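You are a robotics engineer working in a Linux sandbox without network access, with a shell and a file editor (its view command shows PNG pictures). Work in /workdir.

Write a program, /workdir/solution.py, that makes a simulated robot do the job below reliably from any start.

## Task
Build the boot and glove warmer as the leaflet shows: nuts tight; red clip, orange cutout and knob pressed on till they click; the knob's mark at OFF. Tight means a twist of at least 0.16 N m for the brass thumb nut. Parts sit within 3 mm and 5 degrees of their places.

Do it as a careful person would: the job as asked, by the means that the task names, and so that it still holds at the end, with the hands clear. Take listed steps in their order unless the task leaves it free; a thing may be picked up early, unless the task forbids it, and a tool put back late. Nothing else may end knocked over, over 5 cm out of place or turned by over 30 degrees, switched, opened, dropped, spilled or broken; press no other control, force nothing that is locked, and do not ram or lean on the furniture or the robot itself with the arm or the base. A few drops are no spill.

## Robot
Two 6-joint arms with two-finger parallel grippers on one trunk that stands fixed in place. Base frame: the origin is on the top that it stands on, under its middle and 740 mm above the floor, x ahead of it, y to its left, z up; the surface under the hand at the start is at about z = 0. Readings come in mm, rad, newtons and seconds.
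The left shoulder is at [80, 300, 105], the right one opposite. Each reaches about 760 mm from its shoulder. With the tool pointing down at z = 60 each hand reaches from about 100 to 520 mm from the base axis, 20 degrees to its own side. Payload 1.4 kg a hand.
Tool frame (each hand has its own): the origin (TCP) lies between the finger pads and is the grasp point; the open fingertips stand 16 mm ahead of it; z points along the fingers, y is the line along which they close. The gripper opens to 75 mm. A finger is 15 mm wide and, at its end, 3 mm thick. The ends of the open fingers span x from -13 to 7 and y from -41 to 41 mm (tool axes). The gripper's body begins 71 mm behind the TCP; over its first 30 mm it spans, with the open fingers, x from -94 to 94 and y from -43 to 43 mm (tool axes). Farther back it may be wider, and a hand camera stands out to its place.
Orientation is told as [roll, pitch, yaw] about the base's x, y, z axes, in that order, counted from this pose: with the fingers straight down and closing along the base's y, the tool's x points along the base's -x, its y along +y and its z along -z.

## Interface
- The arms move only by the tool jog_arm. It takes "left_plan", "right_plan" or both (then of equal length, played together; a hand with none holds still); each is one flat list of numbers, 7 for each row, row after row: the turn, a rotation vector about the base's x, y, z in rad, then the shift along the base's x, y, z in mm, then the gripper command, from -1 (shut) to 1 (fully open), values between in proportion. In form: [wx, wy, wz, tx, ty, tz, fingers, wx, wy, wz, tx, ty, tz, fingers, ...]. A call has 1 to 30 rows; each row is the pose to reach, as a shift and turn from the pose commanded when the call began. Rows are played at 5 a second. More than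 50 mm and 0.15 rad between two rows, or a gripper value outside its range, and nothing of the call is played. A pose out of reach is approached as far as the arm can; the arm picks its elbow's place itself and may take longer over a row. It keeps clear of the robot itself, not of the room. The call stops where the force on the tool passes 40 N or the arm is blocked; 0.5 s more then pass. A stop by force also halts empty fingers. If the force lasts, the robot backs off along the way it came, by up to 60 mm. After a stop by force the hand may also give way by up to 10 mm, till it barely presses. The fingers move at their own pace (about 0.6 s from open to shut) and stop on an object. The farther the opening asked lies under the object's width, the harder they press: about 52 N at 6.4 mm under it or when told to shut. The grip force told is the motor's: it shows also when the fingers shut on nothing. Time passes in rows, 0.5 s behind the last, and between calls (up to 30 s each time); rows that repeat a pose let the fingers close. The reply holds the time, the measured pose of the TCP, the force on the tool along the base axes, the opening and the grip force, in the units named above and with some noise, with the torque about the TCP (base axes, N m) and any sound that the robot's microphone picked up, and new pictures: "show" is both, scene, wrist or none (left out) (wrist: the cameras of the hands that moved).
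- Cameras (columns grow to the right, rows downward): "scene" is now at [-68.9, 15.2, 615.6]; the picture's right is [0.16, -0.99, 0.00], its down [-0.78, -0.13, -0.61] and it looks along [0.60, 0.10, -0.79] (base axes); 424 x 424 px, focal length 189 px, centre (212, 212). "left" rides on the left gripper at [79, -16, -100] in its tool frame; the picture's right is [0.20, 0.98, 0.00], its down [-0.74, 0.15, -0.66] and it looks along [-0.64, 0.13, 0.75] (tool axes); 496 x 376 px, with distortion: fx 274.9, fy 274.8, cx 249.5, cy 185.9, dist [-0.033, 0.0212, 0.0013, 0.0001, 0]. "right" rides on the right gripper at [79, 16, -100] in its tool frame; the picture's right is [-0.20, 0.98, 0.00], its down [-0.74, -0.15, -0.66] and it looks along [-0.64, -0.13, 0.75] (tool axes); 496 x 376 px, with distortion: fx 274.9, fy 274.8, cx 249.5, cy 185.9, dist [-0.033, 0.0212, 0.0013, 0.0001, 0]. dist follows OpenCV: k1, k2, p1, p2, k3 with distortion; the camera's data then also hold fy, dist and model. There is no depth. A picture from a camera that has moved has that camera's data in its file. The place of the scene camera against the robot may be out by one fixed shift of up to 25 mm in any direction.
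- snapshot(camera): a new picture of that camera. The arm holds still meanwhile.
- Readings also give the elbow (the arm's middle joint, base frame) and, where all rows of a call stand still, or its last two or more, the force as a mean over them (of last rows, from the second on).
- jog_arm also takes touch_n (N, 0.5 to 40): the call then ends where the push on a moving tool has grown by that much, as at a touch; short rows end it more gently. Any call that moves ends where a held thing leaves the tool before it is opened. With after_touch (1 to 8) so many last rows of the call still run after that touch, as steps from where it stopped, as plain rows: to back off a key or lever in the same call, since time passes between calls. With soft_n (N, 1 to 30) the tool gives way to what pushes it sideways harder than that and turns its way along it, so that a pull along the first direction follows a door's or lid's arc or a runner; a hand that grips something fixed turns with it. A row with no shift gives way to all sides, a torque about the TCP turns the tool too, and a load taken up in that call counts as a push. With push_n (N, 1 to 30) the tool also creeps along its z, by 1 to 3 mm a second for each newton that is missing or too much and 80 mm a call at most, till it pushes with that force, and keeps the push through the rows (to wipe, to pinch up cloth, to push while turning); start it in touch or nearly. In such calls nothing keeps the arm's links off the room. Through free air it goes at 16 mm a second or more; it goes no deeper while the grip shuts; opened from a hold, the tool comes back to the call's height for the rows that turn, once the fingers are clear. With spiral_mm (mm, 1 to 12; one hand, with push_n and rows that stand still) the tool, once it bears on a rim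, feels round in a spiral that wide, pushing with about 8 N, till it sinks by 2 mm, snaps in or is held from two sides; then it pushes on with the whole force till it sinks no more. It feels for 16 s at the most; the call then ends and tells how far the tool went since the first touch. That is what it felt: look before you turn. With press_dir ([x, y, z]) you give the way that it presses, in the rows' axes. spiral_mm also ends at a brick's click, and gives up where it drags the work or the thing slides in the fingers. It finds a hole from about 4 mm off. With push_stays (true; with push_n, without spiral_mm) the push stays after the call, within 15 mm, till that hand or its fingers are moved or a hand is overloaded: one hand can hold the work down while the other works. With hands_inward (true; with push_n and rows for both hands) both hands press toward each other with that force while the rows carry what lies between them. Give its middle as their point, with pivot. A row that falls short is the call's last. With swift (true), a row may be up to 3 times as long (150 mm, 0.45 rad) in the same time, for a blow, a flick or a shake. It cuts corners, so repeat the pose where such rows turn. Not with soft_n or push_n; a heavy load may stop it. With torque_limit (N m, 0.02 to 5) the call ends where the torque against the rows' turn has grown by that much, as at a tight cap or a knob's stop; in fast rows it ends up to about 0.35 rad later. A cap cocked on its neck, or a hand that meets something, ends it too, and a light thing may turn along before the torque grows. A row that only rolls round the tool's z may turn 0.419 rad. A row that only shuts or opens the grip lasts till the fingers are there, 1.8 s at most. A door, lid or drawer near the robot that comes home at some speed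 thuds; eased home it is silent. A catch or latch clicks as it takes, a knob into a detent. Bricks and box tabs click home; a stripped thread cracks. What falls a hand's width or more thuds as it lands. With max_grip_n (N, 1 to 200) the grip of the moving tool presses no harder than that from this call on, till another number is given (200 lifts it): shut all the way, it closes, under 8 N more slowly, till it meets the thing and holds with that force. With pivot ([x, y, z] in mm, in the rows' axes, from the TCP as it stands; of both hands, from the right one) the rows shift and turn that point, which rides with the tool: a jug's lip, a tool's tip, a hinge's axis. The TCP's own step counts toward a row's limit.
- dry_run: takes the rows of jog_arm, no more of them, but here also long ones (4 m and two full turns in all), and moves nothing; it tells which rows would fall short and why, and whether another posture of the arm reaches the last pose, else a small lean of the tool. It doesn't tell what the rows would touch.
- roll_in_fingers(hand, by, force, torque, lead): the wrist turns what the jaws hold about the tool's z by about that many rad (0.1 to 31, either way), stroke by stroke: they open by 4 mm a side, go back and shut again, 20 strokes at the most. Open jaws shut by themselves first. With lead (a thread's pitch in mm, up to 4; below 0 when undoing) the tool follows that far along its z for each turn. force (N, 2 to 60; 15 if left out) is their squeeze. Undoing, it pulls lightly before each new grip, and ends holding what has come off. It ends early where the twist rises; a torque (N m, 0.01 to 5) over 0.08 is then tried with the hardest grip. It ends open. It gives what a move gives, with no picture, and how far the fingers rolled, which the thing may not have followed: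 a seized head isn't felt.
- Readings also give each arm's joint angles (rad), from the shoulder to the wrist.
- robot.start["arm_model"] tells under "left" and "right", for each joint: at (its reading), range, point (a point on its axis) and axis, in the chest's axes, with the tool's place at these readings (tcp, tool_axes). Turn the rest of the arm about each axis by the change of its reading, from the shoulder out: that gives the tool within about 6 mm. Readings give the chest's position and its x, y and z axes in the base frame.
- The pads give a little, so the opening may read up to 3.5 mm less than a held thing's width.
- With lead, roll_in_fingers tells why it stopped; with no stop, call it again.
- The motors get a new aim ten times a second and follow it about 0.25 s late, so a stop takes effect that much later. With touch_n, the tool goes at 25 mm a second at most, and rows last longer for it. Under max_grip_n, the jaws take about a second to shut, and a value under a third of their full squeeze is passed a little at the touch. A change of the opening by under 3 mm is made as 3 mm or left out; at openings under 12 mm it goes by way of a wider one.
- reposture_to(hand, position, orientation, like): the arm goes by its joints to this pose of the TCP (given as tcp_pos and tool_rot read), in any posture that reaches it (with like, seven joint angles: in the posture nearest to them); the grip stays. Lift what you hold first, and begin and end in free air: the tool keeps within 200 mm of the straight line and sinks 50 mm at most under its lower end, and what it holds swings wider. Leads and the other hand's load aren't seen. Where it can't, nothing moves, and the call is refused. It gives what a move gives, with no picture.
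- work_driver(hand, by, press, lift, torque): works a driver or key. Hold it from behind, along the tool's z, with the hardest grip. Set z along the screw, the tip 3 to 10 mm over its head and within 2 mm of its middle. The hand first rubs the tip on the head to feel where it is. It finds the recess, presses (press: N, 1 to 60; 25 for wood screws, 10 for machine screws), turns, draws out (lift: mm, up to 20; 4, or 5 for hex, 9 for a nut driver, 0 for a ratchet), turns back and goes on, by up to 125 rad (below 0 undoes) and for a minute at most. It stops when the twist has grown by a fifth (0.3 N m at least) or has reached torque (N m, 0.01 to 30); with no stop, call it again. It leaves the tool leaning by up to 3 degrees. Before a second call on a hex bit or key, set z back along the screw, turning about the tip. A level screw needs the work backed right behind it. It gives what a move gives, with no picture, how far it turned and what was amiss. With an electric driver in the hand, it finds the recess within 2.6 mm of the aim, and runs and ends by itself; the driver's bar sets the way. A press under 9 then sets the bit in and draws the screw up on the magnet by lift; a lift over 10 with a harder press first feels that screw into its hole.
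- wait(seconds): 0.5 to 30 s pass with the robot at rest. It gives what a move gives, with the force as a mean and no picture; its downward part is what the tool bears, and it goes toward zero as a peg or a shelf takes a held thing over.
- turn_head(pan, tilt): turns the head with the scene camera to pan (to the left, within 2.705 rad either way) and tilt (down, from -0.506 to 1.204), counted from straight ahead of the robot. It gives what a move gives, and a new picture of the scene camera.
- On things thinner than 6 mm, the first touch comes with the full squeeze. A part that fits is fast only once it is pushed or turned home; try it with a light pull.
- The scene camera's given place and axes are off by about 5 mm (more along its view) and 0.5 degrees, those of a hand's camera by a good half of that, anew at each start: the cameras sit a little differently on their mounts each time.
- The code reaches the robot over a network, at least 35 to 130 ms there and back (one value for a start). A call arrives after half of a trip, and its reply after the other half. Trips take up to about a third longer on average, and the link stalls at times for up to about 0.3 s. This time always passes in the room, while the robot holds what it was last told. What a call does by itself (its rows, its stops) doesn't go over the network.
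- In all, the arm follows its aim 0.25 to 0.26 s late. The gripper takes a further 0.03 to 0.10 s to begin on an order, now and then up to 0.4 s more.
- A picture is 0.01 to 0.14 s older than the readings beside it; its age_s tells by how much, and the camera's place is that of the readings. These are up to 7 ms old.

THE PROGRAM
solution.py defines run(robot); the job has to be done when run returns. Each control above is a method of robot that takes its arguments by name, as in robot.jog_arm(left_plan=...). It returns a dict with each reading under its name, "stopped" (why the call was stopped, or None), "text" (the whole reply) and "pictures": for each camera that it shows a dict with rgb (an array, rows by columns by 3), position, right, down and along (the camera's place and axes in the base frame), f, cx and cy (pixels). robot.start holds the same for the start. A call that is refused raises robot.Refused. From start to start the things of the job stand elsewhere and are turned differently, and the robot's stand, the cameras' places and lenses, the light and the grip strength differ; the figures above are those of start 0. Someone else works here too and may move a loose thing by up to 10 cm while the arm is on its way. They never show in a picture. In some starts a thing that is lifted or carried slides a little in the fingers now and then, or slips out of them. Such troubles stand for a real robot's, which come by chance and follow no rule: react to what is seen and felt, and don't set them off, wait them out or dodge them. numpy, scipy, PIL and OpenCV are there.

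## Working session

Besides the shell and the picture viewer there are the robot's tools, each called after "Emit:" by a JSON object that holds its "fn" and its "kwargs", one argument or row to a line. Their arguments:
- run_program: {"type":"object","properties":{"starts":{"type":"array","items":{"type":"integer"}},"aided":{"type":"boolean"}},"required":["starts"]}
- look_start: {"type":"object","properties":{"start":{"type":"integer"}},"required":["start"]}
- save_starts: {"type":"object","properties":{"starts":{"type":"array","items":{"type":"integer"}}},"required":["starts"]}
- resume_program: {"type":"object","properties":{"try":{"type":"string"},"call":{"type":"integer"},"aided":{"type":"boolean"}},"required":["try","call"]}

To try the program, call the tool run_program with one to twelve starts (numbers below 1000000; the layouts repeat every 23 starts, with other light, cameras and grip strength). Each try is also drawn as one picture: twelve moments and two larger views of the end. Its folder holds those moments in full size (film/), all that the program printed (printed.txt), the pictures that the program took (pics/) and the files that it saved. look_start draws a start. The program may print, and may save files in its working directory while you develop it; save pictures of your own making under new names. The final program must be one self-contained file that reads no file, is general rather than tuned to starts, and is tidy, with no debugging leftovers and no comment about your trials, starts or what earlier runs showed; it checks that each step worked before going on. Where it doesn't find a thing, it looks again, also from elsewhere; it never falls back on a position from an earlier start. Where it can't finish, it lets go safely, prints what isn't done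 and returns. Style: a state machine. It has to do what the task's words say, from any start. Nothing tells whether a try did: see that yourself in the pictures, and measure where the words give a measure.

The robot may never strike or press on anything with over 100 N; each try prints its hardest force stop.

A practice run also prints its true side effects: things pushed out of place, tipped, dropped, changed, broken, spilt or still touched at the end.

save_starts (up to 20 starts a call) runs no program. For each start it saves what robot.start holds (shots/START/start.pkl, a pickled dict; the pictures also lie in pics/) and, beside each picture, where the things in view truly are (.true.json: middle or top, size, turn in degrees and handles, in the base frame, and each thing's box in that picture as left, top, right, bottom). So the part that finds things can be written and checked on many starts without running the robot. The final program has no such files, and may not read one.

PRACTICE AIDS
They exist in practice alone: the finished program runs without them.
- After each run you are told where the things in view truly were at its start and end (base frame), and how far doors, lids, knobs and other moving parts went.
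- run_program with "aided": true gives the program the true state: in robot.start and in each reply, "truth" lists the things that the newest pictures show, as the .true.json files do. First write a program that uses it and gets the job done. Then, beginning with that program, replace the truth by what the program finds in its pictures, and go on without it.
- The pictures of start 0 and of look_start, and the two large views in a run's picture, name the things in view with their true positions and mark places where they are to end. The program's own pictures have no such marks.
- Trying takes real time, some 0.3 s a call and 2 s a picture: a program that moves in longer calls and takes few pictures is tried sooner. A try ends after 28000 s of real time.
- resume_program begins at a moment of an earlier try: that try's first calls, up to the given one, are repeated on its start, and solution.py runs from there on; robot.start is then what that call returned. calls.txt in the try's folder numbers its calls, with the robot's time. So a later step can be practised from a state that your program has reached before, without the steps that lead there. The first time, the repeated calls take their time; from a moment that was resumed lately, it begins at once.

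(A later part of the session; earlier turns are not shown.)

```bash
cd /workdir && cat src/j_hands.py
```

```text
# ---------------------------------------------------------------- what the hands' cameras tell

class Missing(Setback):
    """A part isn't where it was expected."""

    def __init__(self, part):
        super().__init__(f"the {part.kind.name} isn't where it was")
        self.part = part


class Eyes:
    """Measures loose parts, held parts and seats in single pictures of a hand's camera."""

    def __init__(self, rig):
        self.rig, self.bench = rig, rig.bench

    def locate(self, view, part):
        """Notes where a loose part is."""
        things = self.bench.standing([part]) + [(TRUNK, self.rig.cal.base())]
        T = Finder([view], things, self.bench.ground(), self.rig.rng).near(part.kind, part.T)
        if T is not None:
            part.T = T
        elif view.shows(carry(part.T, part.kind.solid.dots[0]), things).mean() > 0.3:
            raise Missing(part)

    def inspect(self, view, arm):
        """Notes how the held part sits in the fingers, where it may have slid."""
        def fitted(start, info):
            outward = np.kron(np.eye(2), axes(view.tool))
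            return fit_edges([view], solid, start, outward @ info @ outward.T, things)

        if arm.emptied:
            raise Setback(f"the {arm.part.kind.name} has slipped out")
        (hold, info), solid, things = arm.belief, [(arm.part.kind.solid, HERE)], self.bench.standing()
        fit = fitted(view.tool @ hold, info)
        across = unit(np.cross(Y, at(inv(view.tool_in_camera))))
        slides = pose(np.outer(np.arange(-16, 16.1, 0.8), across), about(Y, rad(np.arange(-40, 41, 2.5)))[:, None])
        to_pads = lever(-at(hold))
        doubt = to_pads.T @ certainty((1, 4, 1), (3, 1, 3)) @ to_pads
        starts = best_starts(view, solid, fit.T, view.tool @ slides.reshape(-1, 4, 4) @ hold, things)
        slid = max((fitted(start, doubt) for start in starts), key=lambda fit: fit.support, default=fit)
        dbg('  hold', round(fit.support, 2), fit.count, deg(gap(hold, inv(view.tool) @ fit.T)), 'slid', round(slid.support, 2), slid.count, deg(gap(hold, inv(view.tool) @ slid.T)))  #DEV
        if slid.support > max(fit.support + 0.1, 0.45):
            fit, arm.belief = slid, (inv(view.tool) @ slid.T, doubt)
        arm.hold = inv(view.tool) @ fit.T
        arm.part.T = fit.T

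    def mark(self, view, T, others):
        """The pose of the knob, turned about its axis to where its mark is."""
        T = with_mark([view], T)
        return refine([view], KNOB, T, others, (0.3, 0.3, 4), 0.3).T

    def case_in(self, view, near, others):
        """The pose in which a view shows the case, fitted best near a point. Follows the case if it has slid."""
        def fitted(start, turns, shifts):
            return fit_edges([view], group, start, to_near.T @ certainty(turns, shifts) @ to_near, others)

        bench, to_near = self.bench, lever(near - at(self.bench.case))
        group = [(CASE, HERE)] + [(DECK.solid, part.step.seat) for part in bench.fitted if part.kind is DECK]
        others = [thing for thing in others if thing[0] not in (CASE, *dict(group))]
        fit = fitted(bench.case, 0.4, 1.5)
        for moves in (planar_moves(20, 2, np.arange(-8, 8.1, 1)), planar_moves(108, 4, np.arange(-12, 13, 2))):
            if fit.support < 0.55 and fit.count > 80:
                starts = best_starts(view, group, bench.case, nudged(bench.case, moves), others, 5)
                found = max((fitted(start, (0.4, 0.4, 2), (4, 4, 1.5)) for start in starts),
                            key=lambda fit: fit.support, default=fit)
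                fit = found if found.support > max(fit.support + 0.1, 0.55) and found.count > 80 else fit
        slid = norm(gap(bench.case, fit.T)[2:5] * [100, 1, 1])
        dbg('  case', round(fit.support, 2), fit.count, deg(gap(bench.case, fit.T)), 'sight', round(view.sighting.support, 2), view.sighting.count)  #DEV
        if slid > 2 and fit.support > 0.55 and fit.count > 150:
            bench.move_case(fit.T)
        return fit.T

    def seat_in(self, view, step, part):
        """The pose in which a view shows the seat of a step's part."""
        bench, riding = self.bench, [(part.kind.solid, part.T)]
        frame = self.case_in(view, at(bench.seat(step)), bench.standing([part]) + riding)
        if step.onto:
            under = min((other for other in bench.fitted if other.kind is step.onto),
                        key=lambda other: norm(at(other.step.seat) - at(step.seat)))
            info = certainty(0.1, (0.5, 0.5, 0.1)) if step.onto is DECK else certainty((1.5, 1.5, 0.1), 0.3)
            fit = fit_edges([view], [(under.kind.solid, HERE)], frame @ inv(bench.case) @ under.T, info,
                            bench.standing([part, under]) + riding)
            dbg('  under', round(fit.support, 2), fit.count, deg(gap(frame @ under.step.seat, fit.T)))  #DEV
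            under.T = bench.case @ inv(frame) @ fit.T
            frame = fit.T @ inv(under.step.seat)
        return frame @ step.seat

    def seating(self, view, part, step):
        """How a part sits on its seat: the nudge from the seat to the part, and the share of its edges that show so."""
        seat, others = self.seat_in(view, step, part), self.bench.standing([part])
        solid, raised = [(part.kind.solid, HERE)], shifted(seat, np.outer(np.arange(-2, step.depth + 3, 0.5), Z))
        starts = [shifted(seat, (at(part.T) - at(seat)) * Z), *best_starts(view, solid, seat, raised, others, 2)]
        fits = [fit_edges([view], solid, start, certainty((1.5, 1.5, 2), (0.4, 0.4, 2)), others) for start in starts]
        fit = max(fits, key=lambda fit: fit.support + 0.05 * (fit is fits[0]))
        T = self.mark(view, fit.T, others) if part.kind is KNOB else fit.T
        dbg('  seating', round(fit.support, 2), fit.count, deg(gap(seat, T)))  #DEV
        return gap(seat, T), fit.support


# ---------------------------------------------------------------- handling a part

def between_pads(kind, hold, grasp):
    """The pose that a part takes when the pads close on it."""
    if kind.round:
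        rot = aligning(axes(hold) @ Z, unit(axes(hold) @ Z * [1, 0, 1]))
    else:
        rot = aligning(axes(hold) @ axes(grasp) @ Y, Y)
    return pose(rot @ at(hold) * [1, 0, 1], rot @ axes(hold))


def unlike(A, B, kind):
    """How much two poses of a part differ: mm at its middle, or degrees / 1.5."""
    return max(norm(kind.middle_of(A) - kind.middle_of(B)), np.degrees(norm(gap(A, B)[:3])) / 1.5)


class Hands:
    """Picks parts up, sets them down and fits them, checking by sight and feel."""

    def __init__(self, rig):
        self.rig, self.bench, self.eyes = rig, rig.bench, Eyes(rig)

    def approach(self, plan):
        """Brings the hand behind its grasp and looks at the part from there."""
        rig, arm = self.rig, plan.arm
        opening = plan.source.opening(plan.width, plan.spare)
        rig.grip(arm, min(arm.asked, opening))
        rig.travel(arm, arm.joints(backed(plan.source.T @ plan.grasp, BACK)))
        rig.grip(arm, opening)
        plan.part.T = plan.source.T
        self.eyes.locate(rig.look(arm), plan.part)

    def pick(self, plan):
        rig, arm, part = self.rig, plan.arm, plan.part
        tool = part.T @ plan.grasp
        rig.glide(arm, backed(tool, 0.7 * BACK), tool)
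        rig.trim(arm, tool)
        rig.grip(arm, 0)
        dbg('  closed', arm.opening, plan.width, deg(gap(tool, arm.tool)))  #DEV
        if abs(arm.opening + 1.5 - plan.width) > 4:
            raise Setback(f"the grasp on the {part.kind.name} failed")
        arm.part, arm.width = part, plan.width
        arm.hold = between_pads(part.kind, inv(arm.tool) @ part.T, plan.grasp)
        to_pads = lever(-at(arm.hold))
        arm.belief = arm.hold, to_pads.T @ certainty((1, 2, 1), (1.0, 1.0, 0.8)) @ to_pads
        rig.glide(arm, shifted(arm.tool, LIFT * Z))
        view = rig.look(arm)
        self.eyes.inspect(view, arm)
        if part.kind is KNOB:
            arm.hold = inv(view.tool) @ self.eyes.mark(view, part.T, ())
            arm.belief = arm.hold, arm.belief[1]

    def bring(self, plan):
        """Carries the held part over its target."""
        arm = plan.arm
        goal = arm.joints(shifted(plan.target.T @ inv(arm.hold), plan.target.lift * Z))
        if leeway(goal) < 0:
            raise Setback(f"the {plan.part.kind.name} is held awkwardly")
        self.rig.travel(arm, goal, 32)

    def let_go(self, plan):
        rig, arm, part = self.rig, plan.arm, plan.part
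        rig.jog(arm, arm.q[None])
        part.T, arm.part = arm.tool @ arm.hold, None
        rig.grip(arm, plan.target.opening(arm.width, plan.spare))
        rig.glide(arm, backed(arm.tool, plan.target.back))

    def set_down(self, plan):
        rig, arm, part = self.rig, plan.arm, plan.part
        self.eyes.inspect(rig.look(arm), arm)
        tool = shifted(plan.target.T @ inv(arm.hold), -2 * Z)
        rig.glide(arm, shifted(tool, 15 * Z), tool, pace=10)
        dbg('  down', deg(gap(arm.tool, tool)))  #DEV
        self.let_go(plan)
        part.T = BARE.laid(part.kind, axes(plan.target.T), part.middle)
        self.eyes.locate(rig.look(arm), part)

    def sighted_seat(self, plan, touching=False):
        """Looks at the held part and its seat. Gives the seat where the arm's readings have it.

        A part that touches the seat's rim tells its height, which one picture leaves in doubt.
        """
        arm, step = plan.arm, plan.target.step
        view = self.rig.look(arm, learn=not touching)
        plan.part.T = view.tool @ arm.hold
        seat = step.kind.likest(self.eyes.seat_in(view, step, plan.part), plan.target.T)
        if touching:
            (hold, info), up = arm.belief, np.r_[0, 0, 0, axes(view.tool)[2]]
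            info = info + np.outer(up, up) / 0.5 ** 2
            too_high = at(view.tool @ hold)[2] - at(seat)[2] - step.depth
            arm.belief = nudged(hold, np.linalg.solve(info, -up * too_high / 0.5 ** 2)), info
        self.eyes.inspect(view, arm)
        return arm.tool @ inv(view.tool) @ seat

    @staticmethod
    def bearing(arm, seat, height, force):
        """The joints' aim that holds the part this high over its seat and pushes it down with this force."""
        T = shifted(seat, height * Z)
        q = arm.joints(T @ inv(arm.hold))
        return q + arm.bias + arm.giving(q, -force * Z, at(T))

    @staticmethod
    def height(arm, seat):
        return at(arm.tool @ arm.hold)[2] - at(seat)[2]

    def lower(self, arm, seat):
        """Lets the held part slide down as far as it goes under a light push."""
        for _ in range(12):
            before = self.height(arm, seat)
            rows = [self.bearing(arm, seat, max(before - drop, 0), 2) for drop in (2, 4, 6, 8, 8, 8)]
            self.rig.jog(arm, rows + shaking(np.r_[np.full(5, 0.024), 0]))
            dbg('  lower', deg(gap(seat, arm.tool @ arm.hold)), arm.force)  #DEV
            if not 0.3 < self.height(arm, seat) < before - 1:
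                break

    def enter(self, plan):
        """Finds the way into the seat. Gives the seat where the arm's readings have it."""
        rig, arm, depth = self.rig, plan.arm, plan.target.step.depth
        seat = self.sighted_seat(plan)
        rig.glide(arm, shifted(seat, (depth + 5) * Z) @ inv(arm.hold))
        for attempt in range(14):
            aside = 0.45 * np.sqrt(max(0, attempt - 2)) * about(Z, 2.4 * attempt) @ X
            rig.settle(arm, shifted(seat, aside + (depth + 4) * Z) @ inv(arm.hold))
            if attempt % 4 == 0:
                seat = self.sighted_seat(plan)
            dbg('  hover', deg(gap(seat, arm.tool @ arm.hold)), aside)  #DEV
            heights, forces = [3, 2, 1, 0, -0.5, -1, -1, -1, -1, -1, -1, -1], [0, 0, 0, 0, 0, 0, .5, 1, 1.5, 2, 3, 3]
            rows = [self.bearing(arm, shifted(seat, aside), depth + h, f) for h, f in zip(heights, forces)]
            rig.jog(arm, rows + shaking(np.r_[np.full(11, 0.024), 0]))
            dbg('  seek', deg(gap(seat, arm.tool @ arm.hold)), arm.force)  #DEV
            if self.height(arm, seat) < depth - 2:
                self.lower(arm, seat)
                if self.height(arm, seat) < depth - 3.5:
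                    return seat
            if attempt < 2:
                seat = self.sighted_seat(plan, touching=True)
                dbg('  touching', deg(gap(seat, arm.tool @ arm.hold)))  #DEV
        raise Setback(f"the {plan.part.kind.name} didn't find its seat")

    def press(self, arm, seat, step):
        """Pushes the held part home, harder and harder. Tells whether it clicked."""
        rig, force, rig.heard = self.rig, 4, ""
        for _ in range(16):
            before = self.height(arm, seat)
            rows = np.linspace(arm.aim, self.bearing(arm, seat, max(0, before - 1), force), 3)[1:]
            try:
                rig.jog(arm, np.vstack([rows, rows[-1] + shaking(np.r_[np.full(3, 0.02), 0])]))
            except Stop:
                rig.resync(arm)
            dbg('  push', force, deg(gap(seat, arm.tool @ arm.hold)), arm.force, sounds(rig.heard))  #DEV
            force += 4 * (self.height(arm, seat) > before - 1.5)
            if rig.clicked or force > step.push or arm.emptied:
                break
        rows = np.linspace(arm.aim, self.bearing(arm, seat, max(0, self.height(arm, seat)), 0), 5)[1:]
        rig.jog(arm, rows + shaking(np.array([0, 0.02, 0.015, 0])))
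        dbg('  eased', deg(gap(seat, arm.tool @ arm.hold)), arm.force)  #DEV
        return rig.clicked

    def fit(self, plan):
        """Puts the held part into its seat, lets go and checks how it sits."""
        arm, part, step = plan.arm, plan.part, plan.target.step
        seat = self.enter(plan)
        if not self.press(arm, seat, step) and step.clicks:
            raise Setback(f"the {part.kind.name} didn't click")
        self.let_go(plan)
        miss, support = self.eyes.seating(self.rig.look(arm), part, step)
        part.T = self.bench.seat(step) if part.kind is not NUT else shifted(self.bench.seat(step), miss[5] * Z)
        part.step = step

    def withdraw(self, arm):
        """Gets a hand clear of what it is near. Gives the part that it has lost, if any."""
        rig, lost = self.rig, arm.part if arm.emptied else None
        if arm.adrift:
            rig.resync(arm)
        if lost:
            lost.T, arm.part = arm.tool @ arm.hold, None
        if not arm.part and not arm.asked:
            rig.grip(arm, min(WIDEST, arm.opening + 10))
        if arm.room(arm.q[None], self.bench.obstacles(arm, [lost]), 12) < 12:
            rig.glide(arm, shifted(arm.tool, 45 * Z) if arm.part else backed(arm.tool, BACK))
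        return lost


# ---------------------------------------------------------------- turning a fitted part

class Turning:
    """A grasp from straight above on the nut or the knob, with the arm that can turn it farthest."""
    OPENING, SQUEEZE, LEAD = 44.0, 15.0, 1.25

    def __init__(self, rig, part):
        self.rig, self.part, self.eyes = rig, part, Eyes(rig)
        angles, things, choices = rad(np.arange(-360, 361, 3.0)), rig.bench.obstacles(without=[part]), []
        for arm in rig.arms:
            q = arm.joints(np.array([self.tool(angles), backed(self.tool(angles), 28)]))
            free = leeway(q).min(0) > 0.08
            free[free] = arm.room(q[0, free], things, 5, self.OPENING) > 1.5
            for first, last in np.flatnonzero(np.diff(np.r_[0, free, 0])).reshape(-1, 2):
                worth = angles[last - 1] - angles[first] - norm(arm.root - part.middle) / 200
                choices.append((worth, arm, angles[first], angles[last - 1]))
        if not choices:
            raise Setback(f"no hand can turn the {part.kind.name}")
        _, self.arm, self.low, self.high = max(choices, key=lambda choice: choice[0])
        self.middle = (self.low + self.high) / 2

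    def tool(self, angle):
        return pose(at(self.part.T) + 21 * Z, about(Z, angle) @ DOWN)

    def sight(self):
        """Looks at the part. Gives the nudge from its seat to where it is."""
        arm, part = self.arm, self.part
        view = self.rig.look(arm, learn=False)
        miss, support = self.eyes.seating(view, part, part.step)
        if support < 0.35:
            raise Missing(part)
        part.T = shifted(self.rig.bench.seat(part.step), miss[5] * Z)
        return miss

    def reach(self, angle):
        """Brings the open fingers round the part."""
        self.rig.grip(self.arm, self.OPENING)
        self.rig.travel(self.arm, self.arm.joints(backed(self.tool(angle), 28)))
        self.sight()
        self.rig.glide(self.arm, self.tool(angle))

    def stroke(self, angle, lead=0.0):
        """Grips the part and turns it by an angle, unless it stops before. Tells whether it went all the way."""
        rig, arm = self.rig, self.arm
        rig.grip(arm, 0, self.SQUEEZE)
        if abs(arm.opening + 1.5 - self.part.kind.size[0]) > 4:
            raise Setback(f"the grasp on the {self.part.kind.name} failed")
        axis, turns = pose(at(self.part.T)), np.linspace(0, angle, int(abs(angle) / 0.12) + 2)[1:]
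        path = axis @ pose(np.outer(turns * lead / (2 * np.pi), Z), about(Z, turns)) @ inv(axis) @ arm.tool_at(arm.q)
        try:
            for q in np.array_split(arm.joints(path), len(path) // 20 + 1):
                rig.follow(arm, q, arm.giving(np.vstack([q, q[-1]]), -3 * Z, at(axis)), torque_limit=0.2)
        except Stop:
            rig.resync(arm)
            return False
        return True

    def bears(self, twist):
        """Twists the gripped nut with the wrist's own springiness. Tells whether it comes to stand under that."""
        rig, arm = self.rig, self.arm
        rig.jog(arm, arm.aim[None], max_grip_n=200)
        for _ in range(5):
            before = arm.q
            aim = before + arm.giving(before, -3 * Z, at(self.part.T)) - np.eye(6)[5] * 1000 * twist / STIFFNESS[5]
            if leeway(aim) < 0:
                break
            rig.jog(arm, [aim] * 3)
            dbg('  twist', (arm.q - before) * 1000, arm.moment, sounds(rig.heard[-1500:]))  #DEV
            if before[5] - arm.q[5] < 0.004:
                return True
        return False

    def swing_back(self):
        self.rig.grip(self.arm, self.OPENING)
        angle = self.middle + wrap(heading(axes(self.arm.tool) @ DOWN @ X) - self.middle)
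        angles = np.linspace(angle, self.high, int(abs(self.high - angle) / 0.27) + 2)[1:]
        self.rig.follow(self.arm, self.arm.joints(self.tool(angles)), swift=True)

    def leave(self):
        self.rig.jog(self.arm, self.arm.q[None])
        self.rig.grip(self.arm, self.OPENING)
        self.rig.glide(self.arm, backed(self.arm.tool, 30))

    def tighten(self):
        """Runs the nut down its stud, stroke by stroke, and twists it tight."""
        self.reach(self.high)
        for _ in range(int(60 / (self.high - self.low + 0.1)) + 1):
            ran = self.stroke(self.low + 0.05 - self.high, self.LEAD)
            if at(self.part.T)[2] < DECK_TOP + (0.3 if ran else 2.5) and self.bears(0.45):
                self.leave()
                self.sight()
                return
            self.swing_back()
            self.sight()
        raise Setback("the nut doesn't come tight")

    def zero(self):
        """Turns the knob till its mark is at OFF."""
        for _ in range(3):
            self.reach(self.middle)
            self.stroke(-self.sight()[2])
            self.leave()
            if abs(self.sight()[2]) < rad(3):
                return
        raise Setback("the knob's mark doesn't come to OFF")
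```

```bash
cd /workdir && cat src/k_job.py harness.py
```

```text
# ---------------------------------------------------------------- looking over the table

CELLS = np.array(list(itertools.product(range(-280, 301, 40), range(-560, 561, 40), [15.0])))
CASE_MARKS = np.array(list(itertools.product((-110, -40, 70), (-110, -40, 40, 110), [40.0])))


class Scout:
    """Takes views of the table with the hands' cameras and finds the loose parts in them."""

    def __init__(self, rig):
        self.rig, self.bench, self.views = rig, rig.bench, []

    @property
    def blockers(self):
        return [(BULK, self.bench.case), (LEAFLET, self.bench.leaflet)]

    def peer(self, arm, points, wants, blockers=()):
        """Takes a view that shows much of what is wanted and is unlike the last ones. Tells if there was one."""
        rig, wanted = self.rig, wants > 0
        q = viewpoints(arm, rig.rng, 1500)
        worth = sight_quality(arm, q, points[wanted], blockers) @ wants[wanted]
        worth *= 1 - np.minimum(norm((q - arm.aim) * JOINT_REACH) / 3000, 0.5)
        for view in self.views[-8:]:
            if view.hand == arm.hand:
                worth *= np.clip(norm(q - view.q) / 1.2, 0.3, 1)
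        best = np.argsort(-worth)[:300]
        best = best[arm.room(q[best], self.bench.obstacles() + [(self.bench.unseen, HERE)], 30, WIDEST) > 22]
        if not len(best) or worth[best[0]] < 0.5:
            return False
        rig.make_room(arm)
        rig.travel(arm, q[best[0]])
        rig.grip(arm, WIDEST)
        self.views.append(rig.look(arm))
        return True

    def cover(self, arm, cells, wants, count):
        """Takes views of the wanted cells on an arm's side, and lowers the wants by what they show."""
        distance = np.array([norm(cells[:, :2] - other.root[:2]) for other in (arm, *self.rig.arms)])
        own, enough = distance[0] < distance.min(0) + 120, min(3, 0.04 * wants.sum())
        for _ in range(count):
            if (wants * own).sum() < enough or not self.peer(arm, cells, wants * own, self.blockers):
                break
            shown = sight_quality(arm, arm.q[None], cells, self.blockers)[0]
            gain = (wants * own * shown).sum()
            wants *= 0.3 ** shown
            if gain < enough:
                break

    def survey(self):
        """Learns how the arms and cameras truly stand, and finds the leaflet and the parts."""
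        rig, bench = self.rig, self.bench
        wants = np.where(clearance(CELLS[:, None], np.zeros(1), self.blockers + [(TRUNK, rig.cal.base())]) > 1, 1.0, 0)
        wants *= np.where(np.abs(CELLS[:, 0] - 60) < 240, 1, 0.5)
        for arm in rig.arms:
            for _ in range(4):
                if self.peer(arm, CASE_MARKS, np.ones(len(CASE_MARKS))):
                    wants *= 0.5 ** sight_quality(arm, arm.q[None], CELLS, self.blockers)[0]
            self.cover(arm, CELLS, wants, 12)
            rig.park(arm)
        for view in self.views:
            if view.sighting.support < 0.5 or view.sighting.count < 400:
                view.camera = rig.cal.camera(view.hand, view.q, view.drift)
        bench.leaflet = find_leaflet(self.views)
        self.identify(WITHIN_REACH, BARE)

    def search(self, centre, radius, count, afresh):
        """Looks for the missing parts round a point; if afresh, for all the loose parts there."""
        rig, bench = self.rig, self.bench
        area = np.clip([centre[:2] - radius, centre[:2] + radius], *WITHIN_REACH)
        bench.unseen = Solid(Box(*area.T, (0, np.clip(max(kind.size.max() for kind in bench.missing) + 8, 50, 160))))
        cells = CELLS[norm((CELLS - centre)[:, :2]) < radius]
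        cells[BULK.distance(carry(inv(bench.case), cells)) < 0, 2] = DECK_TOP + 10
        wants = np.where(clearance(cells[:, None], np.zeros(1), self.blockers + [(TRUNK, rig.cal.base())]) > 1, 1.0, 0)
        for arm in sorted(rig.arms, key=lambda arm: norm(at(arm.tool) - centre)):
            self.cover(arm, cells, wants, count)
        doubted = [part for part in bench.loose if afresh and norm((part.middle - centre)[:2]) < radius - 50]
        bench.parts = [part for part in bench.parts if part not in doubted]
        self.identify(area, bench.ground())

    def identify(self, area, ground):
        bench = self.bench
        finder = Finder(self.views, bench.standing() + [(TRUNK, self.rig.cal.base())], ground, self.rig.rng)
        found = [Part(kind, T) for kind, T in finder.parts(bench.missing, area)]
        dbg('found', len(self.views), 'views', [(p.kind.name, p.middle.round()) for p in found if len(found) < 9])  #DEV
        bench.parts, bench.unseen, self.views = bench.parts + found, None, []


# ---------------------------------------------------------------- the job, as a state machine

class Job:
    """Each state is a method that does one thing and gives the next state."""
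    MOST_SETBACKS = 12
    SEARCHES = ((130, 3, False), (260, 5, True), (1500, 12, True), (1500, 12, True))

    def __init__(self, robot):
        self.rig = Rig(robot)
        self.bench = self.hands = self.scout = self.plan = None
        self.to_do, self.setbacks, self.searches, self.last_seen = list(STEPS), 0, 0, np.zeros(3)

    def work(self):
        state = self.begin
        while state:
            state = self.advance(state)
        if self.to_do:
            print("Not done:", ", ".join(f"fitting the {step.kind.name}" for step in self.to_do))
        else:
            print("The warmer is built.")

    def advance(self, state):
        try:
            return state()
        except (Setback, self.rig.robot.Refused) as setback:
            print(f"Setback: {setback}")
            self.setbacks += 1
            if isinstance(setback, Missing):
                self.forget(setback.part)
            if self.setbacks > self.MOST_SETBACKS + 3:
                return None
            return self.recover

    def forget(self, part):
        self.last_seen, self.searches = part.middle, 0
        self.bench.parts.remove(part)

    def step_done(self):
        print(f"Fitted the {self.to_do.pop(0).kind.name}.")
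        self.setbacks = 0
        return self.choose

    def begin(self):
        """Finds the board with the head's camera and lifts the hands."""
        robot = self.rig.robot
        heads = ((0, 0.9), (0.4, 0.9), (-0.4, 0.9), (0, 1.15), (0, 0.65))
        replies = itertools.chain([robot.start], (robot.turn_head(pan=pan, tilt=tilt) for pan, tilt in heads))
        boards = (find_board(View(r["pictures"]["scene"], camera_of(r["pictures"]["scene"]))) for r in replies)
        board = next((board for board in boards if board is not None), None)
        if board is None:
            print("The board with the case is nowhere to be seen.")
            return None
        self.rig.anchor(board)
        self.bench, self.hands, self.scout = self.rig.bench, Hands(self.rig), Scout(self.rig)
        for arm in self.rig.arms:
            self.rig.rise(arm)
        return self.survey

    def survey(self):
        for arm in self.rig.arms:
            self.rig.park(arm)
        self.scout.survey()
        self.searches = 2
        return self.choose

    def search(self):
        """Looks for what is missing, each time in a wider circle."""
        self.searches += 1
        self.scout.search(self.last_seen, *self.SEARCHES[self.searches - 1])
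        return self.choose

    def choose(self):
        """Decides what to do next."""
        bench = self.bench
        if not self.to_do or self.setbacks > self.MOST_SETBACKS:
            return self.finish
        step, held = self.to_do[0], next((arm.part for arm in bench.arms if arm.part), None)
        if any(part.step is step for part in bench.fitted):
            return self.turn
        parts = [part for part in bench.loose if part.kind is step.kind]
        if not held and bench.missing and self.searches < len(self.SEARCHES) - bool(parts):
            return self.search
        self.plan = self.plan_held(held, step) if held else self.plan_loose(parts, step)
        dbg(self.plan)  #DEV
        if self.plan:
            return self.deliver if held else self.fetch
        if held or not parts:
            return self.finish
        raise Missing(parts[0])

    def plan_held(self, part, step):
        """The part in the hand goes on to its seat, unless that has failed again or it was only in the way."""
        wanted = part.kind is step.kind
        for least in (0.8, -2) if wanted and self.setbacks % 3 != 2 else ():
            plan = Planner(self.bench, part, 0, least).to_seat(step)
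            if plan:
                return plan
        return self.plan_rest(part, 0 if wanted else 120)

    def plan_rest(self, part, away):
        return Planner(self.bench, part).aside(away) or Planner(self.bench, part, 0, -15).aside(0)

    def plan_loose(self, parts, step):
        """The cheapest transfer for a step; else one that clears the way for it; else a tight one."""
        def cheapest(*options):
            plans = [Planner(bench, part, self.setbacks, *options).to_seat(step) for part in parts]
            return min(filter(None, plans), key=lambda plan: plan.cost, default=None)

        def clearing():
            places = np.array([at(bench.seat(step)), *[part.middle for part in parts]])
            near = sorted(bench.loose, key=lambda other: other.kind.solid.distance(carry(inv(other.T), places)).min())
            for other in [other for other in near if other not in parts][:3]:
                plan = Planner(bench, other, self.setbacks).aside(120)
                if plan and cheapest(0.8, 13, [other]):
                    return plan
            return None

        bench = self.bench
        return cheapest(0.8, 13) or cheapest(-0.5, 8) or clearing() or cheapest(-4, 8)

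    def fetch(self):
        """Picks the planned part up, if it is where the plan has it."""
        plan = self.plan
        self.rig.make_room(plan.arm)
        self.hands.approach(plan)
        if unlike(plan.source.T, plan.part.T, plan.part.kind) > 5 + 2 * self.setbacks:
            raise Setback(f"the {plan.part.kind.name} has moved")
        self.hands.pick(plan)
        return self.deliver if unlike(inv(plan.grasp), plan.arm.hold, plan.part.kind) < 4 else self.choose

    def deliver(self):
        """Takes the held part to its seat, or sets it down to be taken anew."""
        plan = self.plan
        self.hands.bring(plan)
        if not plan.target.step:
            self.hands.set_down(plan)
            return self.choose
        self.hands.fit(plan)
        return self.turn if plan.part.kind is NUT else self.step_done()

    def turn(self):
        """Tightens the nut, or sets the knob's mark to OFF."""
        part = next(part for part in self.bench.fitted if part.step is self.to_do[0])
        turning = Turning(self.rig, part)
        self.rig.make_room(turning.arm)
        if part.kind is NUT:
            turning.tighten()
        else:
            turning.zero()
        return self.step_done()

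    def recover(self):
        """Gets the hands clear after a setback. Where setbacks heap up, what is known of the part is doubted."""
        for arm in self.rig.arms:
            lost = self.hands.withdraw(arm)
            if lost:
                self.forget(lost)
        if not self.bench.parts:
            return self.survey
        if self.setbacks % 3 == 0 and self.plan and self.plan.part in self.bench.loose:
            self.forget(self.plan.part)
            self.searches = 1
        return self.choose

    def finish(self):
        """Sets down what a hand still holds and parks the arms."""
        for arm in self.rig.arms:
            plan = arm.part and self.plan_rest(arm.part, 0)
            if plan:
                self.hands.bring(plan)
                self.hands.set_down(plan)
            self.rig.grip(arm, max(arm.asked, 40))
            self.rig.park(arm)
        return None


def run(robot):
    Job(robot).work()
"""Development only: records the calls and the views of a try, and checkpoints."""
import pickle,time,os,re,sys,glob,traceback,numpy as np,cv2
import core
from core import *
np.set_printoptions(precision=1,suppress=True,linewidth=190)
cv2.setNumThreads(1)
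class Tap:
    def __init__(s,robot): s._r=robot;s.fresh=None;s.start=robot.start;s.Refused=robot.Refused;s.n=0;s.truth={};s.note(robot.start);s.clock=0;s.last=None
    def note(s,r):
        for t in r.get('truth') or []:
            old=s.truth.setdefault(t['name'],[])
            old[:]=[o for o in old if np.linalg.norm(np.subtract(o['centre'],t['centre']))>12]+[t]
        if r.get('truth'): s.fresh=r['truth']
    def __getattr__(s,n):
        def f(**k):
            r=getattr(s._r,n)(**k);s.note(r);s.n+=1;s.clock=r.get('clock',s.clock);s.last=r;return r
        return f
def slim(v): return dict(rgb=v.rgb,f=v.focal[0],fy=v.focal[1],cx=v.centre[0],cy=v.centre[1],dist=v.lens,camera=v.camera,hand=v.hand,q=v.q,drift=v.drift,tool=v.tool,opening=v.opening,support=v.sighting.support,count=v.sighting.count)
NAMED={**{'K'+k.name:k for k in KIT},**{f'S{i}':s for i,s in enumerate(STEPS)}}
IDS={id(v):k for k,v in NAMED.items()}
class Pk(pickle.Pickler):
    def persistent_id(s,o): return 'robot' if isinstance(o,Tap) else IDS.get(id(o))
def save(o,f):
    with open(f,'wb') as h: Pk(h).dump(o)
def restore(f,robot=None):
    with open(f,'rb') as h:
        u=pickle.Unpickler(h);u.persistent_load=lambda k: robot if k=='robot' else NAMED[k];return u.load()
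def deg(g): return np.r_[np.degrees(g[:3]),g[3:]]
def sounds(t): return re.findall(r'[^\n]*(?:sound|hear|click|thud)[^\n]*',t)
def tilt(T): return np.degrees(np.arccos(np.clip(-T[2,2],-1,1)))
Plan.__repr__=lambda p:f'{p.part.kind.name} {p.arm.hand} c{p.cost:.1f} w{p.width:.0f} t{tilt(p.source.T@p.grasp):.0f}>{tilt(p.target.T@p.grasp):.0f} {at(p.source.T).round()}>{at(p.target.T).round()} hold{at(inv(p.grasp)).round()}'
def remarks(r): return [l for l in r['text'].splitlines() if not re.match('left_|right_|clock|chest|head |truth',l)]
core.deg,core.sounds,core.remarks=deg,sounds,remarks
TAP=[None]
def dbg(*a): print(f'{TAP[0].clock:5.0f}',*a)
def keep(view,rig):
    t=TAP[0];d=slim(view);d['parts']=[(p.kind.name,p.T) for p in rig.bench.parts];arm=[a for a in rig.arms if a.hand==view.hand][0]
    d['held']=arm.part and (rig.bench.parts.index(arm.part),arm.hold);d['truth']=getattr(t,'fresh',None);d['leaflet']=rig.bench.leaflet
    d['case']=rig.bench.case
    d['rgb']=cv2.imencode('.png',d['rgb'])[1];os.makedirs('views',exist_ok=True);pickle.dump(d,open(f'views/{t.n}.pkl','wb'))
    if rig.bench.parts: dbg(f'  [view {t.n}]')
def trace(arm,rows,options):
    with open('trace.pkl','ab') as h: pickle.dump((TAP[0].n,sys._getframe(2).f_code.co_name,arm.hand,arm.aim,rows,arm.q,arm.bias,arm.part and arm.part.kind.name,arm.force),h)
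def start_no(): return int(re.search(r'start(\d+)',os.getcwd()).group(1))
def session(robot,resume=None,skip=False):
    """Gives (job,state). resume: checkpoint file; skip: take the survey's result from an earlier try."""
    sys.stdout=open('log.txt','w',buffering=1)
    robot=TAP[0]=Tap(robot);core.dbg,core.keep,core.trace=dbg,keep,trace
    if resume:
        job,name,robot.n=restore(resume,robot);return job,getattr(job,name)
    job=Job(robot)
    f=f'/workdir/ck/{start_no()}.pkl'
    if skip and os.path.exists(f):
        old=restore(f,robot)[0];job.begin();c=job.rig.cal;o=old.rig.cal
        c.values,c.covariance,c.sightings,c.prior=o.values,o.covariance,o.sightings,o.prior
        job.bench.parts,job.bench.leaflet,job.bench.unseen=old.bench.parts,old.bench.leaflet,None;job.searches=2
        for a in job.rig.arms: job.rig.park(a)
        return job,job.choose
    return job,job.begin
def drive(job,state,until=lambda job:False):
    robot=TAP[0];t=time.time()
    try:
        while state:
            name=state.__name__
            if name in('choose','deliver','turn'):
                save((job,name,robot.n),f'ck{robot.n}.pkl');dbg('==',name,'call',robot.n)
                if name=='choose' and until(job): break
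            if hasattr(job,'advance'): state=job.advance(state)
            else: state=state()
            if name=='survey' and state.__name__=='choose': os.makedirs('/workdir/ck',exist_ok=True);save((job,'choose',robot.n),f'/workdir/ck/{start_no()}.pkl')
    except Exception: traceback.print_exc(file=sys.stdout)
    dbg('end; cpu',round(time.process_time()),'real',round(time.time()-t))
def fitted(job): return len(STEPS)-len(job.to_do)
```

```bash
cd /workdir && cat k2.py k3.py vw.py st.py dg.py; cat p1.py; cat fake.py f1.py
```

```text
from vw import *
import re
def slant(view,T):
    along,across=np.arange(2.5,10.6,.5),np.arange(-4,4.01,.25)
    flat=np.stack(np.meshgrid(along,across,[19],indexing='ij'),-1).reshape(-1,3)
    px=view.project(carry(T,flat)).reshape(len(along),-1,2).astype(np.float32)
    rgb=cv2.remap(view.rgb.astype(np.float32),px,None,cv2.INTER_CUBIC)
    tint=1-rgb[...,1]/(rgb[...,0]+1)
    dark=rgb[...,1]
    out=[]
    for m in (tint,-dark):
        lo,hi=np.percentile(m,[25,95])
        w=np.clip((m-lo)/(hi-lo)-.3,0,None)
        mid=w@across/np.maximum(w.sum(1),1e-6)
        p=np.polyfit(along,mid,1);out+=[np.degrees(np.arctan(p[0])),p[1],np.std(mid-np.polyval(p,along))]
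    return np.array(out)
for s,truth in ((1,-83),(2,-93),(3,-91),(4,-84),(5,-83),(17,-84)):
    run=f'015_start{s}';txt=open(f'runs/{run}/log.txt').read()
    a=re.search(r'\d+ knob (left|right)',txt).start();b=txt.index('Fitted the knob')
    print(s,truth+90)
    ns=re.findall(r'\[view (\d+)\]',txt[a:b])
    for n in ns:
        v=getview(run,n);T=[T for k,T in v.parts if k is KNOB][0]
        T=refine([v],KNOB,T,(),(0.3,0.3,1),1.0).T
        r=slant(v,T);print('  ',n,bool(v.held),round(np.degrees(heading(axes(T)@X)),1),'->',round(np.degrees(heading(axes(T)@X))+r[0],1),round(np.degrees(heading(axes(T)@X))+r[3],1),r, round(np.degrees(heading(axes(v.d.get('case',HERE))@X)),1))
"""profile images (r,z) of round parts from approach views"""
from vw import *
import re
def approach_views(kind):
    for d in sorted(glob.glob('runs/015_start*')):
        run=d[5:];L=open(d+'/log.txt').read().splitlines();cur=None
        for i,l in enumerate(L):
            m=re.match(r' *\d+ ([a-z ]+) (left|right) c',l)
            if m: cur=m.group(1)
            if ' near ' in l and cur==kind.name:
                n=re.search(r'view (\d+)',L[i-1]).group(1)
                nxt=None
                if i+5<len(L) and 'closed' in L[i+3] and 'view' in L[i+4]: nxt=re.search(r'view (\d+)',L[i+4]).group(1)
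                yield run,n,nxt
def profile(v,T,kind,rs,zs,near,others):
    eye=carry(inv(T),[v.eye])[0];h=heading(eye)+(0 if near else np.pi)+rad(np.linspace(-50,50,15))
    R,Zz,H=np.meshgrid(rs,zs,h);P=carry(T,np.stack([R*np.cos(H),R*np.sin(H),Zz],-1).reshape(-1,3))
    t=np.stack([-np.sin(H),np.cos(H),0*H],-1).reshape(-1,3)@axes(T).T
    px=v.project(P);al=unit(v.project(P+.01*t)-px);n=np.c_[-al[:,1],al[:,0]]
    g=px.reshape(-1,15,2).astype(np.float32)
    s=sum(cv2.remap(x,g,None,cv2.INTER_CUBIC)*n.reshape(-1,15,2)[...,k,None] for k,x in enumerate(v.slopes))
    s=np.sqrt((s**2).mean(-1)).mean(1).reshape(len(zs),len(rs))
    return s/np.percentile(s,99)
if __name__=='__main__':
  out=[]
  for name in sys.argv[1:]:
    kind=getattr(core,name);rs=np.arange(0.3*kind.size[0]/2,kind.size[0]/2+3,.1);zs=np.arange(kind.size[2]+3,-3,-.1)
    acc=[[],[]];el=[]
    for run,n,nxt in approach_views(kind):
        v=getview(run,n);items=[(k,T) for k,T in v.parts if k is kind]
        T=min(items,key=lambda i:norm(at(i[1])-at(v.tool)))[1]
        if T[2,2]<.99 and not(T[2,2]<-.99 and len(kind.alike)>24): continue
        if T[2,2]<0: T=T@kind.alike[24]
        oth=[(k.solid,U) for k,U in v.parts if U is not T]
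        T=Finder([v],oth+[(BOARD,HERE)],BARE,np.random.default_rng(0)).near(kind,T)
        if T is None or T[2,2]<.999: continue
        e=v.eye-kind.middle_of(T);el.append(round(np.degrees(np.arcsin(e[2]/norm(e)))))
        for near in (0,1): acc[near].append(profile(v,T,kind,rs,zs,near,oth))
    print(name,el)
    for near in (0,1):
        a=np.mean(acc[near],0);im=cv2.applyColorMap((255*a/a.max()).astype(np.uint8),cv2.COLORMAP_VIRIDIS);im=cv2.resize(im,None,fx=3,fy=3)
        for z in range(0,int(kind.size[2])+3,2): y=int((zs[0]-z)*30);cv2.line(im,(0,y),(im.shape[1],y),(255,255,255),1);cv2.putText(im,str(z),(0,y),0,.4,(255,255,255))
        for r in range(int(rs[0])+1,int(rs[-1])+1): x=int((r-rs[0])*30);cv2.line(im,(x,0),(x,im.shape[0]),(200,200,200),1);cv2.putText(im,str(r),(x,12),0,.4,(255,255,255))
        out.append(im)
  H=max(i.shape[0] for i in out);cv2.imwrite('v/m.png',np.hstack([cv2.copyMakeBorder(i,0,H-i.shape[0],0,10,0) for i in out]))
"""dev: crops of logged views with overlays.  vw.py run n1 n2 ... [h=half] [raw=1]"""
import os;os.environ['OPENBLAS_NUM_THREADS']='1'
from data import *
from mont import mont
import sys
K={k.name:k for k in KIT}
def getview(run,n):
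    d=pickle.load(open(glob.glob(f'/workdir/runs/{run}/views/{n}.pkl')[0],'rb'));d['rgb']=cv2.imdecode(d['rgb'],1);v=unslim(d);v.d=d
    v.parts=[(K[k],T) for k,T in d['parts']];v.held=None
    if d['held']: i,h=d['held'];v.parts[i]=v.held=(v.parts[i][0],v.tool@h)
    return v
def overlay(v,items,sc):
    im=cv2.resize(v.rgb[...,::-1].copy(),None,fx=sc,fy=sc,interpolation=cv2.INTER_CUBIC)
    for i,(solid,T) in enumerate(items):
        if not v.framed(v.project(carry(T,solid.corners)),-200).any(): continue
        px=v.edge_samples(solid,T,items[:i]+items[i+1:])[1]
        for x,y in (px+.5)*sc-.5: cv2.circle(im,(int(round(x)),int(round(y))),1 if sc>2 else 0,(0,255,0) if solid is not CASE else (255,0,255),-1)
    return im
def crop(v,items,p,half,size):
    sc=size/2/half;im=overlay(v,items,sc);h=size//2
    c=np.clip(((v.project(np.array(p,float))+.5)*sc),0,v.size*sc).astype(int)+h
    im=cv2.copyMakeBorder(im,h,h,h,h,0);return im[c[1]-h:c[1]+h,c[0]-h:c[0]+h][::-1,::-1].copy()
if __name__=='__main__':
    o=dict(h=50,raw=1,cols=4,size=330,ahead=None);out=[]
    for a in sys.argv[1:]:
        if '=' in a: k,x=a.split('=');o[k]=float(x)
        elif '_' in a: run=a
        else:
            v=getview(run,a)
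            items=[(k.solid,T) for k,T in v.parts]+[(CASE,v.d.get('case',HERE)),(BOARD,HERE)]
            p=v.held[0].middle_of(v.held[1]) if v.held and o['ahead'] is None else carry(v.tool,[[0,0,o['ahead'] or 45]])[0]
            if o.get('foot') and v.held: p=at(v.held[1])
            for it in ([[]] if o['raw']>0 else [])+([items] if o['raw']<2 else []):
                im=crop(v,it,p,o['h'],int(o['size']));cv2.putText(im,f'{run[4:]} {a}',(3,14),0,.5,(0,255,255),1);out.append(im)
    mont(out,'v/m.png',int(o['cols']),1,False)
"""per kind: seek/lower/eased/seating heights. st.py run"""
import sys,glob,re,collections,numpy as np
S=collections.defaultdict(list)
def vec(l): return np.array(re.search(r'\[([^\]]*)\]',l).group(1).split(),float)
for d in sorted(glob.glob(f'/workdir/runs/{sys.argv[1]}_start*')):
    s=d.split('start')[1];cur=None;rec={}
    for l in open(d+'/log.txt'):
        m=re.match(r' *\d+ ([a-z ]+) (left|right) c',l)
        if m: cur=m.group(1);rec={}
        if ' seek ' in l: rec={'seek':vec(l)[5]}
        if ' lower ' in l: rec['low']=vec(l)[5]
        if ' push ' in l: rec['f']=l.split()[2]
        if ' eased ' in l: rec['ez']=vec(l)[5]
        if ' seating ' in l and 'ez' in rec:
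            v=vec(l);S[cur].append(f"{s}:{rec['seek']:.0f}>{rec.get('low',-9):.1f}>{rec['f']}N>{rec['ez']:.1f}|{v[5]:.1f},{np.hypot(*v[3:5]):.1f},{np.hypot(*v[:2]):.0f}d,{l.split()[2]}");rec={}
for k,v in S.items(): print(k,' '.join(v))
"""digest of logs: dg.py run [starts]"""
import sys,glob,re,os
run=sys.argv[1]
for d in sorted(glob.glob(f'/workdir/runs/{run}_start*'),key=lambda d:int(d.split('start')[1])):
    s=d.split('start')[1]
    if sys.argv[2:] and s not in sys.argv[2:]: continue
    t=0;out=[];seek=0;call=0
    for l in open(d+'/log.txt'):
        m=re.match(r' *(\d+) ',l)
        if m: t=m.group(1)
        m=re.search(r'call (\d+)',l)
        if m: call=m.group(1)
        l=l.strip()
        if ' seek ' in l: seek+=1
        if l.startswith('Fitted'): out.append(l.split()[-1][:3]+(f'({seek})' if seek>1 else ''));seek=0
        elif l.startswith('Setback'): out.append(f'\n   {t}s c{call} '+l[9:120]+' |')
        elif ' found ' in l and 'views []' not in l or ' found ' in l and len(out): out.append('{'+l.split(' found ')[1][:90]+'}')
        elif 'Error' in l or ' end;' in l or l.startswith('Not done'): out.append('\n   '+l[:150])
    print(f'{s}:',' '.join(out))
import os;os.environ['OPENBLAS_NUM_THREADS']='1'
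from data import *
from fake import Fake
import time,sys
K={k.name:k for k in KIT}
def bench_of(s):
    V,cal,t,o=load(s)
    rig=Rig(Fake(0));rig.cal=cal;rig.bench=b=Bench(cal,rig.arms);b.unseen=None;b.leaflet=find_leaflet(V)
    for a in rig.arms:a.cal=cal
    b.parts=[Part(K[k],T) for k,T in pickle.load(open(f'/tmp/found{s}.pkl','rb'))]
    return b
def tilt(T): return np.degrees(np.arccos(-T[2,2]))
def go(s,verbose):
    b=bench_of(s);t0=time.time();n=0;out=[]
    for step in STEPS:
        line=[]
        for _ in range(5):
            t=time.time()
            plans=[(Planner(b,p).to_seat(step),p) for p in (b.parts if not line else [part]) if p.kind is step.kind and not p.step]
            plans=[x for x in plans if x[0]]
            if not plans: line.append('NONE');part=[p for p in b.parts if p.kind is step.kind and not p.step][0];break
            plan,part=min(plans,key=lambda x:x[0].cost);n+=1
            line.append(f'{plan.arm.hand[0]} c{plan.cost:.1f} w{plan.width:.0f} t{tilt(plan.source.T@plan.grasp):.0f}>{tilt(plan.target.T@plan.grasp):.0f}'+(f' @{at(plan.target.T)[:2].round()}{"" if abs(plan.target.T[2,2])>.9 else "L"}' if not plan.target.step else '')+(f' {time.time()-t:.1f}s' if verbose else ''))
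            part.T=plan.target.T
            if plan.target.step: break
        part.T=step.seat;part.step=step
        if verbose: print(step.kind.name,' | '.join(line),flush=True)
        elif 'NONE' in line or len(line)>2 or float(line[0].split()[1][1:])>11: out.append(step.kind.name+': '+' | '.join(line))
    print(s,n,'transfers',f'{time.time()-t0:.0f}s',*['\n    '+o for o in out],flush=True)
if __name__=='__main__':
    for s in sys.argv[1:]: go(int(s),len(sys.argv)<=3)
"""A kinematic stand-in for the robot, to catch plain errors offline."""
import pickle,numpy as np,sys
from core import *
class Fake:
    class Refused(Exception): pass
    def __init__(s,n):
        s.start=pickle.load(open(f'/workdir/shots/{n}/start.pkl','rb'));s.T={h:pose(s.start[h+'_tcp_pos'],Rotation.from_euler('xyz',s.start[h+'_tool_rot']).as_matrix()@DOWN) for h in HANDS};s.w={h:75. for h in HANDS};s.clock=0
    def reply(s):
        r=dict(stopped=None,text='',clock=s.clock)
        for h in HANDS: r.update({h+'_tcp_pos':at(s.T[h]),h+'_tool_rot':Rotation.from_matrix(axes(s.T[h])@DOWN).as_euler('xyz'),h+'_gripper_width':s.w[h],h+'_force':[0,0,0],h+'_moment':[0,0,0]})
        return r
    def jog_arm(s,**k):
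        for h in HANDS:
            if h+'_plan' in k:
                P=np.reshape(k[h+'_plan'],(-1,7));assert len(P)<=30;T=np.concatenate([s.T[h][None],nudged(s.T[h],P[:,:6])]);g=gap(T[:-1],T[1:])
                assert k.get('swift') or norm(g[:,:3]).max()<.15 and norm(g[:,3:]).max()<50,g
                s.T[h]=T[-1];s.w[h]=(P[-1,6]+1)*37.5;s.clock+=len(P)*.2+.6
        return s.reply()
    def reposture_to(s,hand,position,orientation): return s.reply()
    def snapshot(s,camera): p=dict(s.start['pictures'][camera]);p['rgb']=p['rgb']*0;return dict(pictures={camera:p})
if __name__=='__main__':
    import os,solution;os.chdir('/tmp');f=Fake(int(sys.argv[1]));solution.run(f);print(f.clock)
import sys;sys.path.insert(0,'/workdir')
from p1 import *
import harness as H
f=Fake(0);job,state=H.session(f);sys.stdout=sys.__stdout__
job.begin();b=bench_of(int(sys.argv[1]));job.rig.cal.values=b.cal.values;job.bench.parts=b.parts;job.bench.unseen=None
core.FRICTION=core.FRICTION*0;g=Rig.grip
def grip(s,arm,o,f=200):
    g(s,arm,o,f)
    if o==0: s.robot._r.w[arm.hand]=arm.opening=job.plan.width-1
Rig.grip=grip
j=Fake.jog_arm
def jog(s,**k):
    w=dict(s.w);r=j(s,**k)
    for h in HANDS:
        if s.w[h]==0: s.w[h]=w[h]
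    r=s.reply()
    if 'torque_limit' in k and np.random.rand()<.3: r['stopped']='torque'
    return r
Fake.jog_arm=jog
Eyes.locate=lambda *a:None;Rig.clicked=True
sg=Eyes.seating
Eyes.seating=lambda *a:(sg(*a)[0]*0,.7)
Turning.bears=lambda s,t,b=Turning.bears:b(s,t) or True
job.to_do=[STEPS[int(k)] for k in sys.argv[2:]]
H.drive(job,job.choose)
```

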